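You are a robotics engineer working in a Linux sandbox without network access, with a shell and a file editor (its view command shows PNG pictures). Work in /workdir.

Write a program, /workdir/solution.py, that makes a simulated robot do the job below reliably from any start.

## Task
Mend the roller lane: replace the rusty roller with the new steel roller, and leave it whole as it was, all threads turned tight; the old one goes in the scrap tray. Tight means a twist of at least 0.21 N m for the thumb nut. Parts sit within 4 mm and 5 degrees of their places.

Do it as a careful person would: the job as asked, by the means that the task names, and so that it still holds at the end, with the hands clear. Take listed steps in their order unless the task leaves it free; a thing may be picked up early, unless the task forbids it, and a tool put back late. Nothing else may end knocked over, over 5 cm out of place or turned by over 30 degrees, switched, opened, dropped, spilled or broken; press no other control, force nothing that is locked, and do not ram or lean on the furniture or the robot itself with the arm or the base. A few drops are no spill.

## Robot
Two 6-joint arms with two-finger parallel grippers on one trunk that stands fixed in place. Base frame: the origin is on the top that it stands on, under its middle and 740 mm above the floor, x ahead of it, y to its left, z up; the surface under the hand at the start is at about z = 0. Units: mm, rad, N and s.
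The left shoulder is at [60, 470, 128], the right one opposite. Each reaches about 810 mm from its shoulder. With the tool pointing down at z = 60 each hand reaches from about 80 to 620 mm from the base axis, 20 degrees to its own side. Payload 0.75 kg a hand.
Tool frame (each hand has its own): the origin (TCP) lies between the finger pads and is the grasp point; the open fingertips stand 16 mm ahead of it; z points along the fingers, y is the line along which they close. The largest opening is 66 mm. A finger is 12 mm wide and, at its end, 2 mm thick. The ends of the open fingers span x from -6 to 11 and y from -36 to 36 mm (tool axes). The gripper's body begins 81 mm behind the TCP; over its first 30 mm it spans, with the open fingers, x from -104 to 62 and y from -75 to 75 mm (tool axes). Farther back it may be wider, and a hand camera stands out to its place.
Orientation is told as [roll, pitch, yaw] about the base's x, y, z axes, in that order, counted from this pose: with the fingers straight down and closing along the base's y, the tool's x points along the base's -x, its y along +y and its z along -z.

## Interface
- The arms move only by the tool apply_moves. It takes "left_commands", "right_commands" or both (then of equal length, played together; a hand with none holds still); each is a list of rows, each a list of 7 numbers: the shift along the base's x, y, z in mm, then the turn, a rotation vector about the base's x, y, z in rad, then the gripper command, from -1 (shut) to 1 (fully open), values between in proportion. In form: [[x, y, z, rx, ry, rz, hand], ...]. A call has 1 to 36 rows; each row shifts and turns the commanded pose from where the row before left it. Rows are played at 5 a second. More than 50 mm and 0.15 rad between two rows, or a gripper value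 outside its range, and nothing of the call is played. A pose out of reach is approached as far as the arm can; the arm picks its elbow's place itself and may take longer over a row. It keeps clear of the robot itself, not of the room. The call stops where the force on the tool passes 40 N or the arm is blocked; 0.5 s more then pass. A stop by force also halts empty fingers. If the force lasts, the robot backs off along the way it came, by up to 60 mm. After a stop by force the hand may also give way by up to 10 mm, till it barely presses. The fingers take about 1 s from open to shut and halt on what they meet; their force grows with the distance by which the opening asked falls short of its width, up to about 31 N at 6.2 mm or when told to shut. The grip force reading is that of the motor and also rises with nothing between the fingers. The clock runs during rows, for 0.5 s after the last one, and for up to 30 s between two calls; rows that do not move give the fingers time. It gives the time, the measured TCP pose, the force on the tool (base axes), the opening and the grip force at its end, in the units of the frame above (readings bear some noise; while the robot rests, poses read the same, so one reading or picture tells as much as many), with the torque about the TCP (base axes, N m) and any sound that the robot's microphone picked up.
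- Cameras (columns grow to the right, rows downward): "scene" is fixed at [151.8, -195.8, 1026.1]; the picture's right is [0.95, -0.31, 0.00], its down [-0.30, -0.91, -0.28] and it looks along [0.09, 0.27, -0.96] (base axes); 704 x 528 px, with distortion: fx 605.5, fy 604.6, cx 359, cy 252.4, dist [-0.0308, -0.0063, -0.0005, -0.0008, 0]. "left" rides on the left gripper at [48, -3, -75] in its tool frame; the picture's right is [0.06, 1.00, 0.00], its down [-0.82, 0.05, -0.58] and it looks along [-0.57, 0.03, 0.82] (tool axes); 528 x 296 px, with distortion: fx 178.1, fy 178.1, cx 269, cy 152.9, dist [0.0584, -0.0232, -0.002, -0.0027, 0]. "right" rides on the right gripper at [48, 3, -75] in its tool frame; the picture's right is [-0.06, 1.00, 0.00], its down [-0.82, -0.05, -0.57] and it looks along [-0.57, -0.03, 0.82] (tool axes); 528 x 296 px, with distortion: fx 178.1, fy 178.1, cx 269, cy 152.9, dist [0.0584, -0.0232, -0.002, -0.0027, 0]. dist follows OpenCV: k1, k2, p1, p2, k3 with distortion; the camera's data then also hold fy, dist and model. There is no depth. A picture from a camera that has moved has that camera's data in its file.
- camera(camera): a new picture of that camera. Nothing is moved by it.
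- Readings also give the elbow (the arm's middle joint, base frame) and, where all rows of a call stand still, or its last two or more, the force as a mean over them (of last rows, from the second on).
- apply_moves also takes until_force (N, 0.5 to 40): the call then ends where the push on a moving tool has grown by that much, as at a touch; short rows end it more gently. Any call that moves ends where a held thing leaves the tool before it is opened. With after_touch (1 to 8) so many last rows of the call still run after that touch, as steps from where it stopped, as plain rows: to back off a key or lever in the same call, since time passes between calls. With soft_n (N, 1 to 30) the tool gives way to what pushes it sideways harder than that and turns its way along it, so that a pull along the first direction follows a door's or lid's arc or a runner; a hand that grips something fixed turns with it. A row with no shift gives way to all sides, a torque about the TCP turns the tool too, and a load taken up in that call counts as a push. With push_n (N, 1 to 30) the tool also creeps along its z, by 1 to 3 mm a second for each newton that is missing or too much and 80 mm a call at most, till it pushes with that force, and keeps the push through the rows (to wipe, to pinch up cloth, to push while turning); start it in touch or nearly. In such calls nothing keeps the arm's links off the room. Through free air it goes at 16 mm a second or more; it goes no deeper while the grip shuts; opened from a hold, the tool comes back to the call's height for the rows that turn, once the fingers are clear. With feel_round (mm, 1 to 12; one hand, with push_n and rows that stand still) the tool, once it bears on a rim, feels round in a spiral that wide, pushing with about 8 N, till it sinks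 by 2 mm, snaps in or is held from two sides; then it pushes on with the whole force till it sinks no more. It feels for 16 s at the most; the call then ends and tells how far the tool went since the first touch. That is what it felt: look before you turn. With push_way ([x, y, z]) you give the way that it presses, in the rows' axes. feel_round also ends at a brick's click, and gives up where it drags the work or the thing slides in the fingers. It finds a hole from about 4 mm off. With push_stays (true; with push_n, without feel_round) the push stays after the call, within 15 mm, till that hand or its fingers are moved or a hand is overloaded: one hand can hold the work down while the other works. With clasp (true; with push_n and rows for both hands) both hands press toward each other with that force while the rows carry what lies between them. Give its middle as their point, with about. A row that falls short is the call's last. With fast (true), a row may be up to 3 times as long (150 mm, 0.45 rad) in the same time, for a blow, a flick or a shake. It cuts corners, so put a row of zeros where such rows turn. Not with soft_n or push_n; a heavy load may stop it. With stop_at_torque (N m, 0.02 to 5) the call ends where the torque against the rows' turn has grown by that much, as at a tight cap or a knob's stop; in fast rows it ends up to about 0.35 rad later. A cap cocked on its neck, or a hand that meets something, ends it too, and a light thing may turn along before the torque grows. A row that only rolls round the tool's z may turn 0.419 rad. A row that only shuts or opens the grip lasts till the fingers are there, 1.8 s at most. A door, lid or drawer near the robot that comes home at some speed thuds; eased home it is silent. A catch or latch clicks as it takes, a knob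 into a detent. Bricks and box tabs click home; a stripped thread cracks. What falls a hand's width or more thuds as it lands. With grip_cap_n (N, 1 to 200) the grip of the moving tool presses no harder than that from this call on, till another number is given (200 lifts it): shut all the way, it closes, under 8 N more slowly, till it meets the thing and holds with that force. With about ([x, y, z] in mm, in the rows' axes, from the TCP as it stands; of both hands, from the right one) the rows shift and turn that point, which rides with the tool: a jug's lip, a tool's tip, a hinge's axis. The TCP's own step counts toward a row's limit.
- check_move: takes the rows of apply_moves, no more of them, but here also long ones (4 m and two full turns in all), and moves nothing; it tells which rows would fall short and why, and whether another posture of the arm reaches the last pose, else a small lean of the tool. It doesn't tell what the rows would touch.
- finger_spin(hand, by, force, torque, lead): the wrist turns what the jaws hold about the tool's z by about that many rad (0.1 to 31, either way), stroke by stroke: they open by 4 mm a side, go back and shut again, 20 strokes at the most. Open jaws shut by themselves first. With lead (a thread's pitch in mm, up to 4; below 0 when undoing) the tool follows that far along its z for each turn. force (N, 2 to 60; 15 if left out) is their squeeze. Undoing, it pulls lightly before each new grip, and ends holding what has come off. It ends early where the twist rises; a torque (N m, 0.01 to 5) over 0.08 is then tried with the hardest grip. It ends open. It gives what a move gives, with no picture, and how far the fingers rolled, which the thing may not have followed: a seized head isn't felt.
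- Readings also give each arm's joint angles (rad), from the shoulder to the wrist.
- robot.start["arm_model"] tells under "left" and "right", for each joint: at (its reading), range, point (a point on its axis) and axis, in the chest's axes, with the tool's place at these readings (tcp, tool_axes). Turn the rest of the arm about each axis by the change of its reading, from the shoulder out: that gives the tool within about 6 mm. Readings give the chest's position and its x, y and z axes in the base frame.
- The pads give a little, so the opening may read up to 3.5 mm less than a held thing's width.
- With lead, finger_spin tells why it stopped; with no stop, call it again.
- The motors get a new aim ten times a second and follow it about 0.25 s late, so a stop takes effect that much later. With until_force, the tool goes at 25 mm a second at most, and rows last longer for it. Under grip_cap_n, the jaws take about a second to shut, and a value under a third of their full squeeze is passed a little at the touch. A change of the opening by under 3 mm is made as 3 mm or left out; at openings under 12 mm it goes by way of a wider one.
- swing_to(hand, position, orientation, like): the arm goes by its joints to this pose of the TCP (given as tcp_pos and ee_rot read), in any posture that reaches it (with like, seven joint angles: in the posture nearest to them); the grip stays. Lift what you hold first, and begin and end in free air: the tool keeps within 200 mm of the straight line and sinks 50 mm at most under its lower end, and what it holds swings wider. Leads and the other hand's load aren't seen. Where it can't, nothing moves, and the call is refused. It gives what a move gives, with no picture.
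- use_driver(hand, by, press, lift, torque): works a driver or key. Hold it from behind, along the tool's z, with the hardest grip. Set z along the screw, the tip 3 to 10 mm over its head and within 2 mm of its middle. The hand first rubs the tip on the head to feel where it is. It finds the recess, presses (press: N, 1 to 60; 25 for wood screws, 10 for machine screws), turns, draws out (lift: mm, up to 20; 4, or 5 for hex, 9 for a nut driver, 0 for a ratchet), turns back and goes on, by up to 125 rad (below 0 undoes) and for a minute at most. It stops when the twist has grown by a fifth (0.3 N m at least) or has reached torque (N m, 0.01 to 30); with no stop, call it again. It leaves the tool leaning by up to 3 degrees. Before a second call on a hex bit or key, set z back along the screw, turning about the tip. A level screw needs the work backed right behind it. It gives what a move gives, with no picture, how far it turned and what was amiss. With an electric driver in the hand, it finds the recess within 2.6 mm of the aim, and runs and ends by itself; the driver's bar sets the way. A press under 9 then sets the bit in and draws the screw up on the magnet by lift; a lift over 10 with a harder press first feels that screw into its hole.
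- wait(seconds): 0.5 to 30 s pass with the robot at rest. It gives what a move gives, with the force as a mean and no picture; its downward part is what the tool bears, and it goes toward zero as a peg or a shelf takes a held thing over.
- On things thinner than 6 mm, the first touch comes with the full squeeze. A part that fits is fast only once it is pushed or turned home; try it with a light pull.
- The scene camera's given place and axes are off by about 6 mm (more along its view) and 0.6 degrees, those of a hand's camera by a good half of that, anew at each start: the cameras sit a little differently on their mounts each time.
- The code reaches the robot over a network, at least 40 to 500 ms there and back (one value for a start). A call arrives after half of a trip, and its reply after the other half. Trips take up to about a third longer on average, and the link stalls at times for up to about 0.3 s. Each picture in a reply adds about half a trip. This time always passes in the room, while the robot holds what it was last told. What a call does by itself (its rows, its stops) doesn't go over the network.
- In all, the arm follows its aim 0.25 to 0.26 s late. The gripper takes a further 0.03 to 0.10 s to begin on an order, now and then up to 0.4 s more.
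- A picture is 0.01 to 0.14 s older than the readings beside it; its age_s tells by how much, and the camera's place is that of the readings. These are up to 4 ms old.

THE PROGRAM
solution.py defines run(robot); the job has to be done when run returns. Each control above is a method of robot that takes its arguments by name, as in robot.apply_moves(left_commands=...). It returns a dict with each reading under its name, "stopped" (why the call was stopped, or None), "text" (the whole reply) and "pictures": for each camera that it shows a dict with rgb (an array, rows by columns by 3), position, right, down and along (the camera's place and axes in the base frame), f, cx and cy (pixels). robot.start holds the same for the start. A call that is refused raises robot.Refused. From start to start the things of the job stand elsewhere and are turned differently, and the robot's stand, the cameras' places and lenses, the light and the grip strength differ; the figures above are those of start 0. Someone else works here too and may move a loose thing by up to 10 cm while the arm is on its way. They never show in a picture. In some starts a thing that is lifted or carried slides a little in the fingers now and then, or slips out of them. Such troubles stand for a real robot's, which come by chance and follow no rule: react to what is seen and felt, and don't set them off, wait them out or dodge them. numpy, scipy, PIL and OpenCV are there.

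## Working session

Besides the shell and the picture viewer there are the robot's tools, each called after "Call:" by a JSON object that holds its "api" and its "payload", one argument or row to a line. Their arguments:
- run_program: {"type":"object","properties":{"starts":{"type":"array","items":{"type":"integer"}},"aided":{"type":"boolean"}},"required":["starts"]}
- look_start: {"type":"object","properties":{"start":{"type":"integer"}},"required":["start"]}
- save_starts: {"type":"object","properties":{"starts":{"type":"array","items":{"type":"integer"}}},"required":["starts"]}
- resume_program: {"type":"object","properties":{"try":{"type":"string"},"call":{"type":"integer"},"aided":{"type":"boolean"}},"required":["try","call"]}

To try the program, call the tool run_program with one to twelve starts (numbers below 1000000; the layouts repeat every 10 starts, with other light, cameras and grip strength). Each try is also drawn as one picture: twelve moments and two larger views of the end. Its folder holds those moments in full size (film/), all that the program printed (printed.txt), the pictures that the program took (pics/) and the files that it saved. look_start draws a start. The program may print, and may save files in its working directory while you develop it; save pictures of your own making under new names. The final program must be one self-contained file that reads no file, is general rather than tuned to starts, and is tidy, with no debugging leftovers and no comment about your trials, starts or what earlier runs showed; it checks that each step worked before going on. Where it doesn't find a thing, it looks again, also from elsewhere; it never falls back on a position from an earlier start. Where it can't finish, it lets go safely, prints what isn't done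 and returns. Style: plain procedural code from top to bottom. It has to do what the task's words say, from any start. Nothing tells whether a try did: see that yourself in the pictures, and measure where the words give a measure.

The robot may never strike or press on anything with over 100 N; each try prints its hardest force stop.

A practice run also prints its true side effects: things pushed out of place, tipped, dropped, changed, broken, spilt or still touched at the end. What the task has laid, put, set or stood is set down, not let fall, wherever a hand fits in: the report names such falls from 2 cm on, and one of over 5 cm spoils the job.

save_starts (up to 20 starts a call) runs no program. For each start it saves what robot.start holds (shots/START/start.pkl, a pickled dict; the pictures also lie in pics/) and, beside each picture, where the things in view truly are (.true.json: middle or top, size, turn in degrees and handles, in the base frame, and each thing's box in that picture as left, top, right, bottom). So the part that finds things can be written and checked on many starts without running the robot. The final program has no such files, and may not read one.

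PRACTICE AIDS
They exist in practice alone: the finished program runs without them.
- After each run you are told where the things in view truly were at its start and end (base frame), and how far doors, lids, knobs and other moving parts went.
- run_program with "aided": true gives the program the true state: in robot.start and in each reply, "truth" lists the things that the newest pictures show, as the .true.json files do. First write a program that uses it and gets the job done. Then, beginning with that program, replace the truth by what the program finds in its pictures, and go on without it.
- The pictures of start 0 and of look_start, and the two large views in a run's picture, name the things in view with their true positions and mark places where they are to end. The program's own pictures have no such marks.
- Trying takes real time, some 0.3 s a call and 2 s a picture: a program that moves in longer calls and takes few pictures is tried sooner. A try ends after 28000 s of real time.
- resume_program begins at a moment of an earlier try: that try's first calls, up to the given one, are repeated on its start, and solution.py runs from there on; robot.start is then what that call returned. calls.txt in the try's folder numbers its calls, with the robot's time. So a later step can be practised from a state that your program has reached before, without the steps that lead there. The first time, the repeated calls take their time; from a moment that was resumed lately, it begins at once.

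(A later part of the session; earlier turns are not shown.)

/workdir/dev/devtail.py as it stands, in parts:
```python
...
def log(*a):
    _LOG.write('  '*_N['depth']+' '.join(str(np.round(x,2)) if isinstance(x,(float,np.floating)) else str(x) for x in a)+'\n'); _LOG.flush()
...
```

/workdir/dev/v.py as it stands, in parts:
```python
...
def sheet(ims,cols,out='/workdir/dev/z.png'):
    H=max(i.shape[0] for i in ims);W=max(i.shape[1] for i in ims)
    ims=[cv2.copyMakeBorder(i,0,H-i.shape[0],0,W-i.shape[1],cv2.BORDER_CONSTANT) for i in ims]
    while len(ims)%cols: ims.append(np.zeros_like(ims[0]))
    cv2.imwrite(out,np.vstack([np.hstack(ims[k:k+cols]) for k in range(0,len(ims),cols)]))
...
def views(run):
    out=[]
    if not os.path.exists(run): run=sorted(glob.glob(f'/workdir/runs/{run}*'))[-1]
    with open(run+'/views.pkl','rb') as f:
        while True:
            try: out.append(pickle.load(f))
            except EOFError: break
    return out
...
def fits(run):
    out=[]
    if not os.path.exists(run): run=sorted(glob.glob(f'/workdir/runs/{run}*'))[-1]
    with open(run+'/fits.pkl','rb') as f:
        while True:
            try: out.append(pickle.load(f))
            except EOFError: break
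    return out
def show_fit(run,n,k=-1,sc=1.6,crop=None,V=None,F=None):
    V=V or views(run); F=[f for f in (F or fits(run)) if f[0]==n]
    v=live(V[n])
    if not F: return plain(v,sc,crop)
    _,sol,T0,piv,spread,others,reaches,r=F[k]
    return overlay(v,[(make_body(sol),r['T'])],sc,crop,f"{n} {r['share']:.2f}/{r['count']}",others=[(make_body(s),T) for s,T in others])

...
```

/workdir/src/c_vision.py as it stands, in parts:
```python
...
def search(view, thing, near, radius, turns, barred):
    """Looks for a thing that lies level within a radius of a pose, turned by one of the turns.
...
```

```bash
cd /workdir && cat src/y_run.py dev/devtail.py dev/x11.py dev/mk.sh dev/x12.py dev/x13.py
```

```text
# ---------------------------------------------------------------- the job

def put_on_bench(room, arm, part, arms):
    """Sets the held part down on its spot, or on a new one if something has come too near that.

    Where the bench has no room between the arms, the old roller changes hands on the new one's empty cradle.
    """
    if part["spot"] is None or (covered([dict(part, at=part["spot"])], 15) & covered(lying_about(room), 0)).any():
        share_bench(room, [part], arms)
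    spot, part["spot"] = part["spot"], None
    if spot is None and part is room["rusty"] and room["spare"]["place"] is not None:
        spot = room["cradle"]["at"]
    if spot is None:
        raise Trouble(f"there is no free place for the {part['name']}")
    set_down(room, arm, spot)


def take(room, arm, part):
    """Gets a part into this arm's fingers. What it cannot reach, the other arm brings to the bench between them."""
    other = other_arm(room, arm)
    if arm["held"] is part:
        return
    if other["held"] is not part and twist_for(arm, part, position(room, part)) is None or (
            part["place"] is not None and arm is not room["worker"]):
        rest(room, arm)
        pick_up(room, other, part)
    if other["held"] is part:
        put_on_bench(room, other, part, [other, arm])
    rest(room, other)
    if part["kind"] == "nut" and part["place"] is not None:
        unscrew(room, arm, part)
        return
    if part["kind"] == "roller" and part["place"] is None:
        find_again(room, arm, part)
    pick_up(room, arm, part)


def lay_aside(room, part):
    arm = room["worker"]
    take(room, arm, part)
    put_on_bench(room, arm, part, [arm])


def scrap(room, roller):
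    tray = room["tray"]
    arm = nearest_arm(room, tray["at"])
    take(room, arm, roller)
    find_again(room, arm, tray)
    set_down(room, arm, tray["at"] @ flat(0, 0, 2.5))


def refit(room, part):
    take(room, room["worker"], part)
    put_in_lane(room, room["worker"])


def screw_on(room, nut):
    arm = room["worker"]
    if nut["place"] is None:
        take(room, arm, nut)
        start_nut(room, arm, nut)
    else:
        approach(room, arm, nut)
    screw_down(room, arm, nut)
    free_hand(arm)


def free_hand(arm):
    """Opens a hand that carries nothing a little, and raises it."""
    if not arm["held"]:
        set_grip(arm, float(reading(arm, "opening")) + 12)
    rise(arm)


def persist(room, step, part):
    """Does a step of the job, and after trouble takes it up again from how things then stand."""
    for tries_left in range(4, -1, -1):
        try:
            return step(room, part)
        except (Trouble, room["robot"].Refused) as trouble:
            if not tries_left or "slipped" in str(trouble):
                raise
            print(f"Trying again: {trouble}.")
            for arm in room["arms"]:
                free_hand(arm)


def plan(room):
    """Gives the parts their spots on the bench, and lists the steps of the job."""
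    worker, stacks, rusty, spare = room["worker"], room["stacks"], room["rusty"], room["spare"]
    share_bench(room, [rusty], [worker, other_arm(room, worker)])
    aside = stacks[0] + stacks[1] + [rusty] * (rusty["spot"] is None)
    share_bench(room, aside, [worker])
    steps = [(lay_aside, part) for part in aside]
    steps += [(refit, spare), (scrap, rusty)] if aside[-1] is rusty else [(scrap, rusty), (refit, spare)]
    return steps + [(refit, bar) for stack in stacks for bar in stack[:0:-1]] + [(screw_on, stack[0]) for stack in stacks]


def mend(room):
    survey(room)
    for step, part in plan(room):
        persist(room, step, part)
    for arm in room["arms"]:
        rest(room, arm)


# ======== development logging
import pickle as _pk, os as _os, time as _time, functools as _ft, base64 as _b64, zlib as _zl
_LOG=open('log.txt','w'); _N={'views':0,'calls':0,'depth':0,'t':0,'truth':None}
np.set_printoptions(suppress=True,precision=2,linewidth=200)
def log(*a):
    _LOG.write('  '*_N['depth']+' '.join(str(np.round(x,2)) if isinstance(x,(float,np.floating)) else str(x) for x in a)+'\n'); _LOG.flush()
def vec(T): return np.r_[T[:3,3],turn_of(T)/DEG]
def xyzw(T): return None if T is None else np.round(np.r_[T[:3,3],yaw_of(T)/DEG],1)
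def dg(a,b): return gap(a,b)*[1,1,1,1/DEG,1/DEG,1/DEG]
def keep(tag,view,**k):
    d={a:b for a,b in view.items() if a not in('maps','rgb')}; d['rgb']=np.clip(view['rgb']+0.5,0,255).astype(np.uint8); d.update(k); d['tag']=f"{_N['views']} {tag}"
    with open('views.pkl','ab') as f: _pk.dump(d,f)
    view['n']=_N['views']; _N['views']+=1; return view['n']
def brief(arm):
    r=arm['reply']; h=arm['hand']
    return f"F={r[h+'_force']} T={r[h+'_ft_torque']} o={r[h+'_opening']} g={r[h+'_gripper_force']}"+(f" STOP={r['stopped']}" if r['stopped'] else '')
class _Robot:
    def __init__(s,r): s._r=r; s.start=r.start; s.Refused=r.Refused
    def __getattr__(s,n):
        f=getattr(s._r,n)
        def g(**k):
            _N['calls']+=1; r=f(**k); _N['t']=r.get('t',_N['t'])
            if 'truth' in r: _N['truth']=r['truth']
            for l in r['text'].split('\n'):
                if 'sound' in l or 'heard' in l: log('SOUND',l)
            if r.get('stopped'): log('STOPPED',r['stopped'])
            return r
        return g
def _strip(room):
    arms=[{k:v for k,v in a.items() if k not in('robot','reply')} for a in room['arms']]
    out={k:v for k,v in room.items() if k not in('robot','arms','worker')}
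    out['arms']=arms; out['worker']=[a is room.get('worker') for a in room['arms']]
    return out
def checkpoint(room,tag):
    class P(_pk.Pickler):
        def persistent_id(s,o):
            if isinstance(o,dict) and 'solids' in o: return ('body',_pk.dumps(o['solids']))
    with open(f"state_{_N['calls']}.pkl",'wb') as f: P(f).dump(_strip(room))
    log('CHECKPOINT',_N['calls'],tag,'t',_N['t'],'cpu',round(_time.process_time()))
def restore(robot,state,calls):
    import io
    class U(_pk.Unpickler):
        def persistent_load(s,p): return make_body(_pk.loads(p[1]))
    room=U(io.BytesIO(_zl.decompress(_b64.b85decode(state)))).load(); _N['calls']=calls
    room['robot']=robot; r=robot.wait(seconds=0.5)
    room.setdefault('gains',1)
    for a in room['arms']: a['robot']=robot; note(a,r); a.setdefault('gains',1)
    room['worker']=room['arms'][room['worker'].index(True)]
    return room
def _name(a):
    if isinstance(a,dict): return a.get('name') or a.get('hand')
    if isinstance(a,np.ndarray) and a.shape==(4,4): return str(xyzw(a))
    if isinstance(a,(int,float)): return str(round(a,2))
def _trace(name):
    f=globals()[name]
    def g(*a,**k):
        log(name,*[n for n in map(_name,a) if n],f"[c{_N['calls']}]"); _N['depth']+=1
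        try: r=f(*a,**k)
        except Trouble as e: _N['depth']-=1; log('TROUBLE',name,e); raise
        _N['depth']-=1
        if r is not None and name not in('approach',): log(' ->',xyzw(r) if isinstance(r,np.ndarray) and r.shape==(4,4) else r)
        return r
    globals()[name]=g
_FITS=[]
_fit=fit
def fit(view,body,T0,pivot,spread,others=(),reaches=(10,6,4,3)):
    r=_fit(view,body,T0,pivot,spread,others,reaches); _FITS[:]=[r]
    with open('fits.pkl','ab') as f: _pk.dump((view.get('n'),body['solids'],T0,pivot,spread,[(b['solids'],T) for b,T in others],reaches,r),f)
    return r
_tv=take_view
_hf=hide_fingers
def hide_fingers(view,*a):
    _hf(view,*a); view['n']=_N['views']
def take_view(room,arm):
    v=_tv(room,arm); keep(arm['hand'],v,tool=where(arm),mount=arm['mount'],truth=_N['truth']); return v
_sv=scene_view
def scene_view(room):
    v=_sv(room); keep('scene',v); return v
_loc=locate
def locate(arm,view,thing,doubt,guess=None):
    b=where(arm); a=thing['at']; ok=_loc(arm,view,thing,doubt,guess); r=_FITS[0]
    log(f"v{view.get('n')} locate {thing['name']} {'ok' if ok else 'FAILED'} {r['share']:.2f}/{r['count']} at {xyzw(b@POINT_DOWN)} corr",np.round(dg(where(arm),b),1),'thing',np.round(dg(thing['at'],a)[[0,1,2,5]],1))
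    return ok
_ch=check_hold
def check_hold(room,arm,view):
    ok=_ch(room,arm,view); r=_FITS[0]
    log(f"v{view.get('n')} hold {'ok' if ok else 'FAILED'} {r['share']:.2f}/{r['count']}",np.round(dg(arm['in_hand'],inv(arm['held']['hold']@POINT_DOWN)),1)); return ok
_se=search
def search(view,thing,near,*a):
    t=_time.process_time(); r=_se(view,thing,near,*a); log(f"v{view.get('n')} search {thing['name']}",xyzw(r[0]),r[1],'was',xyzw(near),f'{_time.process_time()-t:.1f}s'); return r
_low=lower
def lower(arm,goal,*a,**k):
    global follow
    L=follow; tr=[]
    def l2(arm,*b,**c):
        L(arm,*b,**c); d=gap(where(arm),goal); tr.append(f"{d[2]:.1f}({d[0]:.1f},{d[1]:.1f}):{reading(arm,'force')[2]:.0f}")
    follow=l2
    try: r=_low(arm,goal,*a,**k)
    finally: follow=L; log('lower',' '.join(tr))
    return r
_roll=roll
def roll(arm,angle,*a,**k):
    b=where(arm); w=wrist(arm); r=_roll(arm,angle,*a,**k)
    log('roll',angle,'got',wrist(arm)-w,'shift',np.round(gap(where(arm),b)[:3],1),'tilt',np.round((where(arm)[:2,2]-b[:2,2])/DEG,1),brief(arm),k or ''); return r
_sg=set_grip
def set_grip(arm,o,**k):
    g=arm['grip']; r=_sg(arm,o,**k)
    if g!=arm['grip'] and o<15: log('grip',o,brief(arm))
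    return r
_set=settle
def settle(arm,goal,*a,**k):
    c=_N['calls']; _set(arm,goal,*a,**k); log('settle',_N['calls']-c,np.round(dg(goal,where(arm)),1))
for _n in ('survey find_lane hunt inspect find_again approach pick_up lift set_down seat put_in_lane offset_seen share_bench unscrew comes_off screw_on work_down wiggle tighten screw_down take scrap refit lay_aside find_fallen recover').split():
    if _n in globals(): _trace(_n)
_per=persist
def persist(room,step,part):
    room['step']=room.get('step',-1)+1; checkpoint(room,f"before {room['step']} {part['name']}"); return _per(room,step,part)
_fo=follow
def true_things(robot,name):
    return [(t['centre'],t['yaw'],t['tilt']) for t in robot.camera(camera='scene').get('truth',[]) if t['name']==name and 'centre' in t]
# ---- practice drops: open the fingers after so many rows of a carry
_DROP={'rows':None,'room':None}
def _dropping(s,**k):
    room=_DROP['room']; key=[n for n in k if n.endswith('_commands')][0]
    arm=room and [a for a in room['arms'] if a['hand']==key[:-9]][0]
    send_=_Robot.__getattr__(s,'apply_moves')
    if not arm or not arm['held'] or _DROP['rows'] is None: return send_(**k)
    rows=k[key]
    if len(rows)<=_DROP['rows']: _DROP['rows']-=len(rows); return send_(**k)
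    n=_DROP['rows']; _DROP['rows']=None
    wide=2*(arm['held']['width']+22)/66-1
    rows=[r[:6]+[wide if i>=n else r[6]] for i,r in enumerate(rows[:min(n+3,36)])]
    send_(**{key:rows}); r=send_(**{key:[[0]*6+[-1]]}); r['stopped']='practice drop'
    log('DROP',arm['held']['name'],r[arm['hand']+'_tcp_pos'],'opening',r[arm['hand']+'_opening'])
    return r
_Robot.apply_moves=_dropping
def near_truth(robot,name):
    return [(t['centre'],t['yaw'],t['tilt']) for t in robot.camera(camera='scene').get('truth',[]) if t['name'] in name and 'centre' in t]
def run(robot):
    robot=_Robot(robot); room=make_room(robot)
    try: mend(room); print('done')
    except (Trouble,robot.Refused) as e:
        print(e); log('FAILED',e)
        for arm in room['arms']:
            log(arm['hand'],xyzw(where(arm)@POINT_DOWN),arm['held'] and arm['held']['name'])
            if arm['held'] and 'slipped' in str(e):
                part=arm['held']; part['at']=levelled(where(arm)@arm['in_hand']); part['spot']=None; arm['held']=None
                set_grip(arm,66); first=_N['views']
                for vantage in vantages(room,arm,part['at']):
                    travel(room,arm,vantage); v=take_view(room,arm); locate(arm,v,room['lane'],(0.5,0,0.002))
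                name=part['name'].replace('far ','').replace('near ','').replace('new','steel')
                tr=[(t['centre'],t['yaw'],t['tilt']) for t in _N['truth'] if t['name']==name and 'centre' in t]
                room['dropped']=(part['name'],first,_N['views'])
                log('FALLEN',part['name'],xyzw(part['at']),'views',first,_N['views'],tr)
        checkpoint(room,'failed')
#!/bin/bash
# mk.sh runfile [state.pkl]
cd /workdir; (cat src/[a-y]*.py dev/devtail.py; [ -n "$2" ] && python3 dev/embed.py $2; cat $1) > solution.py; python3 -m py_compile solution.py
def run(robot):
    robot=_Robot(robot); room=restore(robot,_STATE,_CALLS); arm=room['worker']
    for bar in room['stacks'][0][:0:-1]+room['stacks'][1][:0:-1]:
        refit(room,bar)
def run(robot):
    robot=_Robot(robot); room=make_room(robot); _DROP['room']=room
    rng=np.random.default_rng(int(abs(robot.start['left_tcp_pos'][0])*10))
    survey(room); worker=room['worker']; stacks=room['stacks']
    share_bench(room,stacks[0]+stacks[1],[worker])
    for part in stacks[0]+stacks[1]+[room['rusty'],room['spare']]:
        try:
            take(room,worker,part)
            _DROP['rows']=int(rng.integers(0,14))
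            if part is room['spare']: seat(room,worker,0)
            else: put_on_bench(room,worker,part,[worker])
            log('NO DROP')
        except (Trouble,robot.Refused) as e:
            log('EXC',e)
            if 'slipped' not in str(e):
                for a in room['arms']:
                    a['held']=None; set_grip(a,60); rise(a)
                continue
            arm=[a for a in room['arms'] if a['held']][0]
            part['at']=levelled(where(arm)@arm['in_hand']); part['spot']=None; arm['held']=None
            set_grip(arm,66); first=_N['views']
            for vantage in vantages(room,arm,part['at']):
                travel(room,arm,vantage); v=take_view(room,arm); locate(arm,v,room['lane'],(0.5,0,0.002))
            name=part['name'].replace('far ','').replace('near ','').replace('new','steel')
            tr=[(t['centre'],t['yaw'],t['tilt']) for t in _N['truth'] if t['name']==name and 'centre' in t]
            room['dropped']=(part['name'],first,_N['views']); checkpoint(room,'dropped')
            log('FALLEN',part['name'],xyzw(part['at']),'views',first,_N['views'],tr)
            part['at']=None
```

```bash
cd /workdir && grep -n "FALLEN\|slipped\|FAILED [a-z]" runs/025_start28/log.txt; tail -60 runs/025_start28/log.txt | cut -c1-230
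```

```text
237:      TROUBLE lift the near guide rail slipped out of the fingers
238:    TROUBLE pick_up the near guide rail slipped out of the fingers
239:  TROUBLE take the near guide rail slipped out of the fingers
240:TROUBLE lay_aside the near guide rail slipped out of the fingers
241:FAILED the near guide rail slipped out of the fingers
247:FALLEN near guide rail [206.2 285.9 141.2 -93.9] views 62 66 [([202.0, 292.0, 75.0], -94.0, 0), ([452.0, 478.0, 13.0], -80.0, 0)]
        v52 locate lane ok 0.67/521 at [204.6 285.4 117.8 151.9] corr [ 0.2  0.2 -0.  -0.   0.   0. ] thing [-0.1 -0.1  0.   0. ]
       -> [ 0.24 -0.08 -0.31  0.    0.    0.  ]
      settle 1 [ 0.6  1.3 -0.2 -0.2  0.1  0.3]
      grip 0 F=[-1.5, -1.3, 3.2] T=[0.15, 0.03, 0.03] o=30.0 g=31.9
      roll 5.41 got 5.4 shift [0.1 0.1 1.2] tilt [-0.  -0.2] F=[-0.5, -1.4, 6.1] T=[0.03, -0.14, -0.11] o=30.0 g=32.5 
      roll -5.39 got -5.38 shift [ 0.3 -0.6  1.5] tilt [ 0.1 -0.4] F=[0.8, -1.5, -2.8] T=[0.03, -0.04, 0.1] o=42.0 g=0.2 
      offset_seen left near thumb nut 0.3 [c290]
        v53 locate lane ok 0.72/588 at [206.7 285.5 119.4 153.5] corr [-0.  -0.1  0.1  0.1 -0.  -0.1] thing [0.  0.1 0.  0. ]
       -> [ 0.3  -0.08  0.11  0.    0.    0.  ]
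      settle 1 [-1.   0.2 -0.9 -0.1 -0.1  0.6]
      grip 0 F=[-0.2, 1.2, -0.2] T=[-0.2, -0.06, -0.14] o=30.0 g=32.5
      roll 5.4 got 5.38 shift [0.2 0.5 0.9] tilt [ 0.2 -0.2] F=[-1.7, 3.0, 3.3] T=[-0.18, -0.24, -0.1] o=30.0 g=33.2 
      roll -5.39 got -5.38 shift [ 0.9 -0.7  2.8] tilt [ 0.3 -0.7] F=[1.0, -2.1, -0.3] T=[0.05, 0.14, 0.12] o=42.0 g=0.0 
      offset_seen left near thumb nut 0.3 [c299]
        v54 locate lane ok 0.73/584 at [206.7 286.5 120.7 153.7] corr [-0.1  0.1 -0.1 -0.   0.   0.1] thing [ 0.1 -0.   0.  -0. ]
       -> [ 0.37 -0.1   0.03  0.    0.    0.  ]
      settle 1 [-0.1 -0.5  0.  -0.2 -0.3  0.8]
      grip 0 F=[1.8, -1.0, 4.6] T=[0.05, 0.2, 0.01] o=29.3 g=32.6
      roll 5.38 got 5.37 shift [0.1 0.3 0.8] tilt [ 0.2 -0.2] F=[0.4, 1.4, 6.6] T=[-0.01, -0.03, -0.17] o=29.3 g=33.1 
      roll -5.39 got -5.39 shift [-0.5 -1.2  2.3] tilt [-0.  -0.4] F=[0.0, 1.3, -2.6] T=[0.0, 0.06, 0.12] o=42.2 g=0.1 
      offset_seen left near thumb nut 0.3 [c308]
        v55 locate lane ok 0.73/584 at [205.1 286.6 120.2 152.5] corr [-0.  -0.  -0.1  0.   0.  -0. ] thing [0. 0. 0. 0.]
       -> [ 0.29 -0.1   0.06  0.    0.    0.  ]
      settle 1 [ 0.6  1.4  0.1 -0.1 -0.1  0.4]
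      grip 0 F=[2.0, -4.8, 0.4] T=[0.14, -0.03, -0.03] o=29.3 g=33.2
      roll 5.39 got 5.39 shift [-0.4  0.1  0.1] tilt [-0.1 -0.3] F=[-2.2, 1.6, -0.6] T=[-0.16, 0.03, -0.04] o=29.3 g=32.8 
      comes_off left [c315]
       -> True
      lift left near thumb nut [c317]
        v56 hold ok 0.92/76 [-0.2  0.1 -2.3  0.1  0.6 -0. ]
  set_down left [110.  150.    8.2   0. ] [c320]
    v57 hold ok 0.90/76 [-0.1  0.1 -2.8  0.   1.1 -0. ]
    lower 42.5(-0.8,-0.1):4 39.9(-0.5,-0.5):4 37.0(-1.0,0.8):3 34.3(-0.8,0.6):3 30.3(-1.0,0.6):4 27.5(-0.8,0.7):3 24.8(-0.8,0.4):4 21.8(-1.1,0.7):4 19.1(-0.8,1.1):4 15.4(-1.1,0.5):3 12.6(-1.0,0.8):4 11.3(-1.1,0.5):9 11.1(-1.0,0.1)
    v58 locate near thumb nut ok 0.84/74 at [107.4 152.9  49.9 -81.9] corr [ 0.2  0.   0.6 -0.2 -0.2  0.2] thing [0.2 0.4 0.  0. ]
CHECKPOINT 340 before 4 near guide rail t 538.5 cpu 16
lay_aside near guide rail [c340]
  take left near guide rail [c340]
    pick_up left near guide rail [c340]
      approach left near guide rail [c340]
        v59 locate lane ok 0.81/387 at [208.1 281.9 154.  -93.8] corr [ 0.5 -0.2 -0.7 -0.2  0.   0.2] thing [-0.1  0.   0.  -0. ]
        v60 locate lane ok 0.80/368 at [206.4 284.  119.5 -93.8] corr [-0.3 -0.1  0.3 -0.  -0.1 -0. ] thing [ 0.1  0.1  0.  -0. ]
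        settle 0 [ 0.6 -0.7 -0.3  0.6 -0.1 -0.1]
        v61 locate lane ok 0.84/343 at [205.6 283.8  84.9 -93.9] corr [-0.1 -0.  -0.2  0.   0.1 -0.1] thing [0. 0. 0. 0.]
        settle 0 [ 1.2 -0.6 -0.2 -0.3 -0.1 -0.1]
      grip 0 F=[1.9, -1.1, 5.2] T=[0.0, 0.1, 0.09] o=17.8 g=32.6
      lift left near guide rail [c349]
        STOPPED stopped in row 9 (left hand): the held thing left the tool; the commanded pose is now the measured one
      TROUBLE lift the near guide rail slipped out of the fingers
    TROUBLE pick_up the near guide rail slipped out of the fingers
  TROUBLE take the near guide rail slipped out of the fingers
TROUBLE lay_aside the near guide rail slipped out of the fingers
FAILED the near guide rail slipped out of the fingers
left [206.  282.7 150.4 -93.9] near guide rail
v62 locate lane ok 0.52/321 at [181.7 288.  198.8  -4.1] corr [ 0.1  0.3  0.4  0.3 -0.3  0.1] thing [-0. -0.  0. -0.]
v63 locate lane ok 0.61/279 at [117.9 276.7 202.2   5.8] corr [ 0.5  0.  -0.4  0.  -0.   0. ] thing [-0.1 -0.   0.  -0. ]
v64 locate lane ok 0.53/317 at [ 231.5  369.4  200.5 -108.7] corr [-0.2 -0.1 -0.3 -0.2  0.2  0. ] thing [-0.  0.  0. -0.]
v65 locate lane ok 0.56/412 at [187.5 315.7 200.1 -51.8] corr [ 0.1 -0.2  0.4  0.1 -0.1  0. ] thing [-0.   0.1  0.  -0. ]
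FALLEN near guide rail [206.2 285.9 141.2 -93.9] views 62 66 [([202.0, 292.0, 75.0], -94.0, 0), ([452.0, 478.0, 13.0], -80.0, 0)]
right [ 105.  -723.3  245.1  -79.8] None
CHECKPOINT 360 failed t 570.8 cpu 17
```

```bash
cd /workdir && for s in 20 21 22 23 24 25 26 27 29 4 5; do echo "== $s"; python3 - <<E
import re
L=open('runs/025_start$s/log.txt').read().split('\n')
i=0
while i<len(L):
    if L[i].strip().startswith('tighten'):
        seq=[];i+=1
        while i<len(L) and 'roll' in L[i]:
            m=re.search(r'T=\[([^\]]*)\]',L[i]); seq.append(m.group(1).split(',')[2].strip()); i+=1
        print(len(seq),' '.join(seq[-16:]),L[i].strip())
    i+=1
E
done
```

```text
== 20
5 0.36 0.39 0.41 0.52 0.55 -> True
8 0.49 0.49 0.18 0.27 0.46 0.49 0.53 0.54 -> True
== 21
4 0.48 0.49 0.56 0.58 -> True
6 0.3 0.27 0.38 0.49 0.55 0.56 -> True
== 22
6 0.36 0.37 0.46 0.47 0.51 0.53 -> True
3 0.51 0.57 0.54 -> True
== 23
5 0.33 0.25 0.4 0.53 0.5 -> True
7 0.39 0.4 0.26 0.43 0.5 0.51 0.6 -> True
== 24
6 0.44 0.44 0.5 0.5 0.58 0.65 -> True
10 0.57 0.51 0.56 0.51 0.3 0.34 0.26 0.46 0.54 0.68 -> True
== 25
5 0.43 0.43 0.42 0.5 0.53 -> True
3 0.54 0.59 0.6 -> True
== 26
5 0.34 0.41 0.47 0.5 0.49 -> True
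8 0.36 0.41 0.23 0.33 0.43 0.44 0.51 0.55 -> True
== 27
10 0.45 0.49 0.43 0.42 0.41 0.3 0.39 0.49 0.51 0.63 -> True
10 0.27 0.37 0.38 0.38 0.44 0.49 0.53 0.48 0.63 0.63 -> True
== 29
9 0.5 0.49 0.46 0.45 0.4 0.22 0.41 0.54 0.6 -> True
8 0.37 0.43 0.41 0.44 0.49 0.47 0.51 0.58 -> True
== 4
9 0.5 0.53 0.5 0.43 0.4 0.41 0.5 0.62 0.64 -> True
6 0.38 0.41 0.44 0.49 0.53 0.57 -> True
== 5
7 0.36 0.38 0.37 0.4 0.48 0.51 0.58 -> True
3 0.57 0.58 0.67 -> True
```

```bash
cd /workdir && for s in 20 24; do echo == $s; grep -n -B12 -A12 "  tighten" runs/025_start$s/log.txt | grep "roll\|tighten\|grip\|->" | cut -c1-170 | tail -22; done; grep -n -B30 "does not go" runs/025_start25/log.txt | cut -c1-260 | head -60
```

```text
== 20
558-      roll -0.05 got -0.03 shift [ 0.1  0.  -0. ] tilt [ 0. -0.] F=[4.5, -9.0, 1.5] T=[0.17, 0.22, 0.36] o=30.0 g=33.7 
559-      roll -0.05 got -0.04 shift [ 0. -0.  0.] tilt [ 0.1 -0. ] F=[4.8, -8.5, 0.7] T=[0.09, 0.27, 0.39] o=30.0 g=33.0 
560-      roll -0.05 got -0.05 shift [-0. -0. -0.] tilt [-0.  -0.1] F=[5.2, -10.6, 1.7] T=[0.17, 0.28, 0.41] o=30.0 g=33.3 
561-      roll -0.05 got -0.05 shift [ 0. -0.  0.] tilt [0.1 0. ] F=[0.8, -5.4, -0.2] T=[-0.16, 0.22, 0.52] o=30.0 g=33.1 
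562-      roll -0.05 got -0.04 shift [ 0.   0.1 -0. ] tilt [-0.  0.] F=[1.1, -5.3, 0.0] T=[-0.07, 0.12, 0.55] o=30.0 g=32.3 
563-     -> True
635-     -> [ 0.04  0.35 -0.13 -0.   -0.   -0.  ]
637-    grip 0 F=[-2.6, 2.7, 1.0] T=[-0.19, -0.27, 0.12] o=29.6 g=33.1
639-    roll -5.39 got -3.01 shift [ 0.4  2.5 -0.3] tilt [-0.1  0.6] F=[0.7, 1.5, 1.3] T=[-0.11, 0.01, -0.27] o=29.6 g=33.0 STOP=stopped in row 26 (left hand): the torque
640-    roll 3.02 got 3.01 shift [ 0.3 -0.3  0.3] tilt [0.1 0. ] F=[-0.6, 5.0, -2.8] T=[-0.13, 0.1, -0.03] o=41.7 g=0.0 
643-     -> [ 0.04  0.3   0.1  -0.    0.   -0.  ]
645-    grip 0 F=[2.2, -1.1, 2.7] T=[0.0, 0.0, 0.04] o=30.0 g=33.0
646:    tighten left [c1037]
647-      roll -0.05 got -0.03 shift [ 0.  0. -0.] tilt [0. 0.] F=[0.4, -1.7, 2.9] T=[-0.04, -0.04, 0.49] o=30.0 g=33.0 
648-      roll -0.05 got -0.05 shift [ 0.  0. -0.] tilt [0. 0.] F=[0.9, -2.2, 4.1] T=[-0.04, -0.02, 0.49] o=30.0 g=33.4 
649-      roll -0.05 got -0.06 shift [-0.  -0.  -0.1] tilt [-0. -0.] F=[0.8, -3.0, 2.9] T=[0.06, 0.03, 0.18] o=29.6 g=33.1 
650-      roll -0.05 got -0.05 shift [-0.3 -0.3 -0. ] tilt [-0.1 -0.1] F=[1.4, -2.6, 2.3] T=[-0.01, -0.02, 0.27] o=29.2 g=33.3 
651-      roll -0.05 got -0.05 shift [ 0. -0.  0.] tilt [0.  0.1] F=[0.8, -2.0, 3.8] T=[-0.02, 0.03, 0.46] o=29.2 g=33.0 
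652-      roll -0.05 got -0.05 shift [-0.  -0.1 -0.1] tilt [-0.1 -0.1] F=[-0.1, -2.2, 5.9] T=[0.09, -0.01, 0.49] o=29.2 g=33.1 
653-      roll -0.05 got -0.05 shift [-0.1 -0.   0. ] tilt [0.  0.1] F=[0.1, -1.9, 4.4] T=[-0.03, -0.07, 0.53] o=29.2 g=33.3 
654-      roll -0.05 got -0.05 shift [-0.  -0.1  0. ] tilt [ 0.1 -0.1] F=[-0.3, -2.6, 5.3] T=[0.12, 0.01, 0.54] o=29.2 g=33.1 
655-     -> True
== 24
556-      roll -0.05 got -0.05 shift [ 0. -0.  0.] tilt [0.1 0. ] F=[0.7, -0.5, 1.9] T=[0.11, 0.07, 0.5] o=29.7 g=32.7 
557-      roll -0.05 got -0.05 shift [ 0.1  0.  -0. ] tilt [-0.1  0. ] F=[0.1, -0.1, 0.9] T=[0.04, -0.2, 0.58] o=29.7 g=33.2 
558-      roll -0.05 got -0.06 shift [ 0.1  0.  -0. ] tilt [-0.  -0.1] F=[2.3, -0.8, 2.5] T=[0.11, -0.03, 0.65] o=29.7 g=33.2 
559-     -> True
630-     -> [-0.03 -0.04 -0.69  0.   -0.    0.  ]
632-    grip 0 F=[1.7, -3.7, 5.6] T=[0.15, 0.22, 0.11] o=29.4 g=32.6
634-    roll -5.41 got -3.03 shift [-0.1 -0.5 -0.5] tilt [ 0.  -0.1] F=[0.6, 1.5, 0.0] T=[-0.13, 0.07, -0.28] o=29.4 g=32.9 STOP=stopped in row 27 (left hand): the torque
635-    roll 3.02 got 3.01 shift [ 0.3 -1.2  0.4] tilt [ 0.1 -0.1] F=[0.5, 2.2, 0.1] T=[-0.04, -0.1, -0.12] o=42.4 g=0.1 
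638-     -> [-0.02 -0.05 -0.55  0.   -0.    0.  ]
640-    grip 0 F=[-0.1, -4.0, 7.5] T=[0.24, -0.02, 0.05] o=30.0 g=32.9
641:    tighten left [c1009]
642-      roll -0.05 got -0.03 shift [ 0.1  0.  -0. ] tilt [-0.1 -0. ] F=[-2.7, 1.1, 3.5] T=[0.09, -0.16, 0.57] o=30.0 g=33.1 
643-      roll -0.05 got -0.05 shift [-0.  0. -0.] tilt [-0.1  0. ] F=[-3.5, 2.1, 3.6] T=[-0.06, -0.13, 0.51] o=30.0 g=32.9 
644-      roll -0.05 got -0.04 shift [ 0.1 -0.  -0.1] tilt [0. 0.] F=[-2.0, 3.1, 5.1] T=[-0.04, 0.1, 0.56] o=30.0 g=33.0 
645-      roll -0.05 got -0.05 shift [-0.   0.  -0.1] tilt [-0. -0.] F=[-3.4, 3.0, 5.5] T=[-0.06, 0.07, 0.51] o=30.0 g=33.0 
646-      roll -0.05 got -0.06 shift [ 0.1 -0.3  0.3] tilt [ 0. -0.] F=[-1.3, -2.4, 7.2] T=[0.16, 0.07, 0.3] o=29.7 g=33.7 
647-      roll -0.05 got -0.06 shift [0.1 0.1 0. ] tilt [ 0.1 -0. ] F=[-1.6, -0.4, 4.2] T=[0.01, -0.1, 0.34] o=29.7 g=32.9 
648-      roll -0.05 got -0.05 shift [-0.1 -0.1 -0.1] tilt [-0.1  0. ] F=[-2.3, 1.5, 3.5] T=[0.16, -0.08, 0.26] o=29.4 g=33.3 
649-      roll -0.05 got -0.04 shift [0.2 0.2 0. ] tilt [0.1 0. ] F=[-1.4, -1.3, 4.3] T=[-0.1, 0.07, 0.46] o=29.2 g=32.4 
650-      roll -0.05 got -0.05 shift [ 0.1 -0.1 -0. ] tilt [-0.2 -0.1] F=[-2.1, -3.4, 7.3] T=[0.22, 0.13, 0.54] o=29.2 g=33.5 
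651-      roll -0.05 got -0.04 shift [-0.  -0.  -0.1] tilt [ 0.  -0.1] F=[-3.0, 2.4, 3.0] T=[0.01, 0.08, 0.68] o=29.2 g=32.9 
652-     -> True
375-        wiggle left [363.6 244.7  67.8 106.8] 3.2 [c650]
376-       -> False
377-      v97 hold ok 0.89/140 [-4.   0.1 -0.9 -0.1 -0.8  0.1]
378-      v97 locate lane ok 0.76/198 at [364.3 245.3 129.4 -73. ] corr [-0.2  0.4  0.   0.  -0.   0. ] thing [ 0.1 -0.2  0.  -0. ]
379-      settle 2 [-0.6 -0.2 -1.  -0.1  0.   0.1]
380-      lower 4.9(-1.7,-0.5):-0 4.6(-1.7,-0.6):4 4.5(-1.7,-0.6):5 4.5(-1.7,-0.6):7 4.5(-1.7,-0.7):9
381-      work_down left [363.4 245.2  67.6 106.8] 0.0 [c667]
382-        lower 56.2(-1.2,-1.1):2 56.2(-1.1,-1.1):10
383-        wiggle left [363.4 245.2  67.6 106.8] 0.8 [c669]
384-        lower 56.3(-1.6,1.1):-5 56.2(-0.2,-0.0):5 56.2(-0.2,-0.0):11
385-        wiggle left [363.4 245.2  67.6 106.8] 1.6 [c673]
386-        lower 56.2(-0.7,2.1):-3 56.4(0.6,1.0):7 56.4(0.7,1.0):12
387-        wiggle left [363.4 245.2  67.6 106.8] 2.4 [c677]
388-        lower 56.1(-0.2,2.9):-3 56.1(0.3,3.0):9 56.2(0.9,2.6):12
389-        wiggle left [363.4 245.2  67.6 106.8] 3.2 [c681]
390-       -> False
391-      v98 hold ok 0.90/136 [-3.2  0.1 -0.8 -0.1 -1.   0.1]
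392-      v98 locate lane ok 0.77/195 at [364.  244.1 128.4 -73.3] corr [-0.   0.2 -0.2  0.1 -0.1  0. ] thing [-0.  -0.1  0.  -0. ]
393-      settle 2 [-0.3  0.1 -0.1  0.1  0.2  0.1]
394-      lower 6.5(-0.0,0.6):2 4.4(-0.0,0.8):0 4.4(-0.1,0.8):7 4.4(-0.0,0.8):7 4.4(-0.0,0.8):10
395-      work_down left [363.7 244.2  67.7 106.7] 0.0 [c692]
396-        lower 55.8(0.2,0.7):5 55.9(0.3,0.7):12
397-        wiggle left [363.7 244.2  67.7 106.7] 0.8 [c694]
398-        lower 55.8(0.2,1.7):-3 55.9(0.9,1.3):15
399-        wiggle left [363.7 244.2  67.7 106.7] 1.6 [c697]
400-        lower 55.9(0.5,2.5):-2 55.9(1.5,2.2):14
401-        wiggle left [363.7 244.2  67.7 106.7] 2.4 [c700]
402-        lower 55.8(1.2,2.5):-2 55.9(1.6,2.6):12
403-        wiggle left [363.7 244.2  67.7 106.7] 3.2 [c703]
404-       -> False
405:    TROUBLE seat the far keeper bar does not go into its place
406:  TROUBLE put_in_lane the far keeper bar does not go into its place
407:TROUBLE refit the far keeper bar does not go into its place
```

```bash
cd /workdir && sed -n 318,376p runs/025_start25/log.txt | cut -c1-200; echo ...; sed -n 405,440p runs/025_start25/log.txt | cut -c1-260
```

```text
      work_down left [ 294.4  195.6   50.5 -163.5] 0.0 [c512]
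        lower 17.8(2.0,-1.4):-4 14.8(1.7,-1.3):-3 14.8(1.8,-1.0):0 13.5(1.9,-2.0):2 11.6(1.8,-1.9):4 10.1(1.8,-1.2):5 8.6(1.5,-0.1):5 4.3(1.3,0.1):5 4.0(1.3,0.1):10
       -> True
    offset_seen left new roller 2.0 [c524]
      v86 locate lane ok 0.65/411 at [296.2 195.9  90.2  16.5] corr [-0.1 -0.1  0.4 -0.   0.   0. ] thing [ 0.  0.  0. -0.]
     -> [-0.01  0.16  0.4   0.   -0.   -0.  ]
CHECKPOINT 525 before 8 far keeper bar t 814.3 cpu 40
refit far keeper bar [c525]
  take left far keeper bar [c525]
    pick_up left far keeper bar [c525]
      approach left far keeper bar [c525]
        v87 locate far keeper bar ok 1.00/120 at [ 73.1 158.1 156.  -79.4] corr [ 0.1 -0.1  0.2 -0.1  0.2  0. ] thing [0.2 0.2 0.  0. ]
        v88 locate far keeper bar FAILED 0.00/0 at [ 70.3 160.9  54.8 -79.9] corr [ 0.  0.  0.  0. -0. -0.] thing [0. 0. 0. 0.]
        settle 0 [ 0.2 -0.6 -1.2  0.1  0.2  0.2]
        find_again left far keeper bar [c531]
          inspect left far keeper bar [c531]
            v89 search far keeper bar [ 95.9  94.    6.  -77.7] 0.78 was [ 69.9 164.    6.  -79.7] 0.3s
            v89 locate far keeper bar ok 0.94/165 at [  93.2  166.9  201.6 -169.8] corr [ 0.  -0.  -0.4  0.1  0.1  0. ] thing [ 0.3  3.3  0.  -1.9]
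           -> True
        v90 locate far keeper bar ok 1.00/119 at [ 97.1  93.9 148.5 -79.7] corr [ 0.3 -0.   0.2 -0.  -0.1  0. ] thing [-1.6  0.2  0.  -0.2]
        v91 locate far keeper bar ok 1.00/155 at [ 94.   94.2  56.5 -79.7] corr [-0.2  0.2 -0.   0.   0.  -0. ] thing [ 0.1 -0.9  0.  -0. ]
        settle 3 [-0.3  0.1  0.4  0.1  0.1 -0. ]
        v92 locate far keeper bar ok 1.00/174 at [ 94.7  92.1  21.6 -79.9] corr [ 0.  -0.  -0.4  0.   0.   0. ] thing [-0.3 -0.3  0.  -0. ]
        settle 1 [ 0.1  0.2  0.4  0.4 -0.1  0.1]
      grip 0 F=[0.6, -2.7, 5.3] T=[0.29, 0.03, -0.01] o=17.8 g=33.1
      lift left far keeper bar [c547]
        v93 hold ok 0.95/149 [ 0.   0.1 -0.2 -0.1 -0.2 -0.1]
  put_in_lane left [c550]
    seat left 0.0 [c550]
      v94 hold ok 0.86/133 [-2.8  0.1  0.4 -0.1  0.1 -0. ]
      v94 locate lane ok 0.74/206 at [362.7 237.9 155.  -73.5] corr [-0.3 -0.6  0.7 -0.1  0.1  0. ] thing [ 0.   0.1  0.  -0. ]
      v95 hold ok 0.89/133 [-3.2  0.1  0.2 -0.1  0.2 -0. ]
      v95 locate lane ok 0.76/188 at [364.3 243.9 130.1 -73.4] corr [-0.1  0.3  0.  -0.  -0.1 -0. ] thing [ 0.  -0.1  0.   0. ]
      settle 1 [ 0.8 -0.9 -0.5  0.2  0.   0.1]
      lower 6.0(1.1,-0.8):2 3.9(1.0,-0.5):-1 3.9(1.0,-0.5):4 3.9(1.1,-0.6):6 3.9(1.1,-0.6):10
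      work_down left [363.5 244.5  68.7 106.7] 0.0 [c562]
        lower 54.8(1.5,-2.1):1 51.9(1.2,-1.8):1 51.2(1.4,-1.8):2 48.3(1.2,-2.0):2 45.4(1.5,-1.9):3 43.0(1.2,-1.8):1 40.7(1.0,-2.2):3 37.9(0.9,-2.3):2 36.3(1.0,-2.2):3 33.7(0.8,-2.4):2 30.7(0.7,-2.3):3
        wiggle left [363.5 244.5  68.7 106.7] 0.8 [c583]
        lower 10.0(-0.2,-2.8):-7 10.0(-0.3,-2.7):8 10.0(-0.3,-2.7):12
        wiggle left [363.5 244.5  68.7 106.7] 1.6 [c587]
        lower 11.4(-0.1,-3.0):-2 9.8(0.0,-3.5):8 9.8(0.0,-3.4):12
        wiggle left [363.5 244.5  68.7 106.7] 2.4 [c591]
        lower 10.1(-0.1,-3.0):-6 9.7(-0.2,-2.9):7 9.7(-0.0,-2.9):10
        wiggle left [363.5 244.5  68.7 106.7] 3.2 [c595]
       -> False
      v96 hold ok 0.89/136 [-3.2  0.1 -0.7 -0.1 -0.3  0.1]
      v96 locate lane ok 0.75/191 at [363.8 245.2 128.  -73. ] corr [ 0.1 -0.5  0.4 -0.1 -0.  -0. ] thing [-0.   0.3  0.   0. ]
      settle 5 [ 0.5 -0.2  1.  -0.3 -0.3  0.4]
      lower 7.7(0.3,0.8):-2 7.5(0.2,0.9):-3 4.5(-0.3,0.1):-4 4.5(0.2,-0.2):-2 4.8(0.5,-0.5):1 4.8(0.6,-0.5):4 4.8(0.8,-0.6):8
      work_down left [363.6 244.7  67.8 106.8] 0.0 [c612]
        lower 56.5(1.8,-2.2):-2 53.9(1.2,-2.2):0 52.4(1.4,-2.1):-0 51.9(1.1,-2.2):2 50.0(0.9,-2.3):2 47.8(0.9,-2.4):2 45.3(1.1,-2.5):2 43.0(1.0,-2.5):3 39.9(0.9,-2.4):2 37.4(0.9,-2.8):2 35.6(0.9,-2.7)
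        wiggle left [363.6 244.7  67.8 106.8] 0.8 [c635]
        lower 11.3(-0.1,-3.5):-9 11.8(-0.2,-3.4):3 10.9(-0.2,-3.4):7 10.9(-0.1,-3.4):12
        wiggle left [363.6 244.7  67.8 106.8] 1.6 [c640]
        lower 12.1(-0.0,-3.4):-9 11.7(0.0,-3.4):2 10.8(0.0,-3.4):7 10.7(0.0,-3.4):10
        wiggle left [363.6 244.7  67.8 106.8] 2.4 [c645]
        lower 12.6(-0.1,-3.4):-7 12.1(-0.0,-3.4):3 10.9(-0.1,-3.3):7 10.7(0.0,-3.3):12
        wiggle left [363.6 244.7  67.8 106.8] 3.2 [c650]
       -> False
...
    TROUBLE seat the far keeper bar does not go into its place
  TROUBLE put_in_lane the far keeper bar does not go into its place
TROUBLE refit the far keeper bar does not go into its place
refit far keeper bar [c707]
  take left far keeper bar [c707]
  put_in_lane left [c707]
    seat left 0.0 [c707]
      v99 hold ok 0.89/140 [-3.2  0.  -1.2 -0.2 -0.8  0.1]
      v99 locate lane ok 0.72/181 at [364.8 243.3 132.9 -73.3] corr [ 0.  -0.1 -0.  -0.  -0.  -0.1] thing [-0.  0.  0.  0.]
      settle 4 [-0.4 -0.   0.3 -0.1 -0.2  0.1]
      lower 7.4(0.5,0.0):-4 4.6(-0.0,-0.4):-3 4.5(1.0,-0.8):-2 3.9(1.6,-1.3):-1 3.9(1.6,-1.4):3 -0.2(1.5,-1.5):0
      work_down left [363.7 244.4  67.3 106.7] 0.0 [c719]
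        lower 48.1(1.3,-1.5):-1 47.0(1.2,-1.2):-0 46.8(1.2,-1.2):4 44.9(1.1,-1.4):3 42.5(1.1,-1.3):3 42.2(1.1,-1.3):8 37.8(1.1,-1.8):4 35.7(1.2,-1.7):4 31.9(1.2,-1.8):3 29.7(1.2,-1.9):4 27.9(1.2,-1.8):2 24.9(1.0,-1.9):4 22.2(1.1,-1.9):2 19.7(1.0,-2.2):3 17.7(1
       -> True
    offset_seen left far keeper bar 2.0 [c744]
      v100 locate lane ok 0.61/313 at [364.5 241.8 107.6 -72.9] corr [-0.4  0.1  0.9 -0.1  0.   0. ] thing [ 0.1 -0.   0.  -0. ]
     -> [-1.19 -0.01  0.03  0.   -0.    0.  ]
CHECKPOINT 745 before 9 far guide rail t 1091.6 cpu 43
refit far guide rail [c745]
  take left far guide rail [c745]
    pick_up left far guide rail [c745]
      approach left far guide rail [c745]
        v101 locate far guide rail ok 0.98/125 at [394.1 476.1 153.6 -79.8] corr [ 0.7 -0.  -1.4  0.   0.1 -0. ] thing [-0.5  0.4  0.  -0. ]
        v102 locate far guide rail ok 1.00/165 at [389.6 479.2  60.7 -80.1] corr [-0.1  0.1 -1.1 -0.2  0.  -0. ] thing [ 0.8 -0.6  0.   0. ]
        settle 2 [ 0.1 -0.5  0.1  0.  -0.   0. ]
        v103 locate far guide rail ok 1.00/182 at [393.1 477.6  24.7 -80.1] corr [-0.  -0.   0.1 -0.1 -0.  -0. ] thing [0.4 0.  0.  0. ]
        settle 3 [-0.   1.   0.8  0.2 -0.2 -0.2]
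      grip 0 F=[2.9, -0.8, -0.8] T=[0.01, 0.11, -0.07] o=17.6 g=33.0
      lift left far guide rail [c758]
        v104 hold ok 0.82/129 [ 0.4 -0.1  1.2  0.1  0.3  0.3]
  put_in_lane left [c761]
    seat left 0.0 [c761]
      v105 hold ok 0.88/136 [ 0.5 -0.   1.2  0.1  0.3  0.2]
      v105 locate lane ok 0.76/211 at [364.4 242.6 150.6 -73. ] corr [ 0.2 -0.6  0.7  0.3  0.   0. ] thing [-0.   0.1  0.   0. ]
      v106 hold ok 0.88/136 [ 0.6 -0.   0.9  0.1  0.4  0.2]
      v106 locate lane ok 0.78/206 at [366.6 240.9 134.9 -73.1] corr [-0.4  0.   0.2  0.1  0.1  0. ] thing [ 0.1 -0.   0.  -0. ]
```

```bash
cd /workdir && cat dev/v.py dev/ed.py; ls runs/025_start25 | head -40
```

```text
import sys,pickle,json,time,glob,os
sys.path.insert(0,'/workdir')
for f in sorted(glob.glob('/workdir/src/[a-y]*.py')): exec(compile(open(f).read(),f,'exec'))
np.set_printoptions(suppress=True,precision=2,linewidth=170)
def overlay(view,things,sc=2.5,crop=None,text='',gamma=0.8,reach=3,others=()):
    im=(255*(view['rgb'][:,:,::-1]/255)**gamma).astype(np.uint8)
    im=cv2.resize(im,None,fx=sc,fy=sc,interpolation=cv2.INTER_CUBIC)
    for i,(b,T) in enumerate(things):
        pts,px,n,a,c=expected_edges(view,b,T,[t for j,t in enumerate(things) if j!=i]+list(others))
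        if len(px)==0: continue
        off,ok=find_edges(view,px,n,a,c,reach)
        for p,nn,o,k in zip(px,n,off,ok):
            q=tuple(((p+0.5)*sc*16-8).astype(int))
            cv2.circle(im,q,18,(0,255,0) if k and abs(o)<1 else ((255,255,0) if k else (255,0,255)),-1,cv2.LINE_AA,4)
    if crop: im=im[int(crop[1]*sc):int(crop[3]*sc),int(crop[0]*sc):int(crop[2]*sc)].copy()
    cv2.putText(im,text,(4,im.shape[0]-6),0,0.5,(255,255,255),1)
    return im
def sheet(ims,cols,out='/workdir/dev/z.png'):
    H=max(i.shape[0] for i in ims);W=max(i.shape[1] for i in ims)
    ims=[cv2.copyMakeBorder(i,0,H-i.shape[0],0,W-i.shape[1],cv2.BORDER_CONSTANT) for i in ims]
    while len(ims)%cols: ims.append(np.zeros_like(ims[0]))
    cv2.imwrite(out,np.vstack([np.hstack(ims[k:k+cols]) for k in range(0,len(ims),cols)]))
def start(s): return pickle.load(open(f'/workdir/shots/{s}/start.pkl','rb'))
def truth(s):
    T={}
    for c in ['scene','left','right']:
        for t in json.load(open(f'/workdir/shots/{s}/pics/000_{c}.true.json'))['things']:
            if 'centre' in t: T[(t['name'],tuple(t['centre']))]=t
    return list(T.values())
def true_lane(s):
    T=truth(s); t=[t for t in T if t['name']=='roller lane frame'][0]
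    n=np.array([t['centre'] for t in T if t['name']=='steel roller' and t['centre'][2]>40]); n=n[np.argsort(-n[:,1])]
    d=n[-1]-n[0]
    return flat(*t['centre'][:2],0,np.arctan2(d[1],d[0]))
def vec(T): return np.r_[T[:3,3],turn_of(T)/DEG]
def tool(r,h='left'):
    T=np.eye(4); T[:3,:3]=Rotation.from_euler('xyz',r[h+'_ee_rot']).as_matrix()@np.diag([-1.,1,-1]); T[:3,3]=r[h+'_tcp_pos']; return T
def views(run):
    out=[]
    if not os.path.exists(run): run=sorted(glob.glob(f'/workdir/runs/{run}*'))[-1]
    with open(run+'/views.pkl','rb') as f:
        while True:
            try: out.append(pickle.load(f))
            except EOFError: break
    return out
def live(d):
    d=dict(d); d['rgb']=d['rgb'].astype(np.float32); d['maps']=colour_maps(d['rgb']); return d
def plain(d,sc=1.0,crop=None,gamma=0.8,text=None):
    im=(255*(d['rgb'][:,:,::-1]/255)**gamma).astype(np.uint8)
    if crop: im=im[crop[1]:crop[3],crop[0]:crop[2]]
    im=cv2.resize(im,None,fx=sc,fy=sc,interpolation=cv2.INTER_CUBIC)
    cv2.putText(im,text or d.get('tag',''),(4,im.shape[0]-6),0,0.5,(255,255,255),1); return im

def lane_state(gone=0,rusty=3):
    solids=frame_solids()
    for k,x in enumerate(SLOTS): solids+=placed(roller_solids(RUST if k==rusty else STEEL),flat(x,0,AXLE_Z,np.pi/2))
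    for y in (-SIDE_Y,SIDE_Y):
        if y<0 or gone<3: solids+=placed(bar_solids(12,GREY),flat(0,y,56))
        if y<0 or gone<2: solids+=placed(bar_solids(26,YELLOW),flat(0,y,75))
        if y<0 or gone<1: solids+=placed(nut_solids(),flat(0,y,96))
    return make_body(solids)

def fits(run):
    out=[]
    if not os.path.exists(run): run=sorted(glob.glob(f'/workdir/runs/{run}*'))[-1]
    with open(run+'/fits.pkl','rb') as f:
        while True:
            try: out.append(pickle.load(f))
            except EOFError: break
    return out
def show_fit(run,n,k=-1,sc=1.6,crop=None,V=None,F=None):
    V=V or views(run); F=[f for f in (F or fits(run)) if f[0]==n]
    v=live(V[n])
    if not F: return plain(v,sc,crop)
    _,sol,T0,piv,spread,others,reaches,r=F[k]
    return overlay(v,[(make_body(sol),r['T'])],sc,crop,f"{n} {r['share']:.2f}/{r['count']}",others=[(make_body(s),T) for s,T in others])

def load_state(path):
    import io
    class U(pickle.Unpickler):
        def persistent_load(s,p): return make_body(pickle.loads(p[1]))
    room=U(open(path,'rb')).load()
    room['worker']=room['arms'][room['worker'].index(True)]
    return room
def map_picture(room,sc=2,text=''):
    im=np.zeros(GRID.shape[:2]+(3,),np.uint8)
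    im[room['open']]=(60,60,60); im[room['bare']]=(60,110,150); im[tall_things(room)]//=2; im[tall_things(room),0]+=90
    for t in lying_about(room): im[covered([t],0)]={'lane':(255,120,0),'tray':(0,0,255),'bar':(0,255,255),'nut':(80,80,255)}.get(t['kind'],(220,220,220))
    im=cv2.resize(im,None,fx=sc,fy=sc,interpolation=cv2.INTER_NEAREST)
    for a in room['arms']:
        c=tuple(((a['shoulder']-GRID[0,0])/CELL*sc).astype(int))
        for r in (200,300,400,500): cv2.circle(im,c,int(r/CELL*sc),(0,160,0),1)
    im=np.ascontiguousarray(im.transpose(1,0,2)[::-1,::-1])
    cv2.putText(im,text,(4,im.shape[0]-6),0,0.5,(255,255,255),1)
    return im
def sub(path,a,b,n=1):
    path='/workdir/'+path
    s=open(path).read(); assert s.count(a)>=1,(path,a)
    if n==1: assert s.count(a)==1,(path,a,s.count(a))
    open(path,'w').write(s.replace(a,b))
def redef(path,name,text):
    import re
    path='/workdir/'+path; s=open(path).read(); a=s.index('def '+name+'(')
    m=re.search(r'\n\n\n(?=\S)',s[a:]); b=a+m.start()+1 if m else len(s)
    open(path,'w').write(s[:a]+text.lstrip('\n')+s[b:] if text else s[:a]+s[b+2:])
calls.txt
film
film.png
fits.pkl
log.txt
pics
printed.txt
solution.py
state_1011.pkl
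state_146.pkl
state_178.pkl
state_209.pkl
state_31.pkl
state_328.pkl
state_363.pkl
state_397.pkl
state_474.pkl
state_525.pkl
state_745.pkl
state_790.pkl
state_841.pkl
state_882.pkl
views.pkl
```

```bash
cd /workdir && cat > dev/t1.py <<'E'
exec(open('/workdir/dev/v.py').read())
r='runs/025_start25'
V=views(r);F=fits(r)
ims=[show_fit(r,n,0,sc=2.6,crop=(140,20,400,290),V=V,F=F) for n in (93,94,99)]
sheet(ims,3)
E
python3 dev/t1.py
```

```text
(no output)
```

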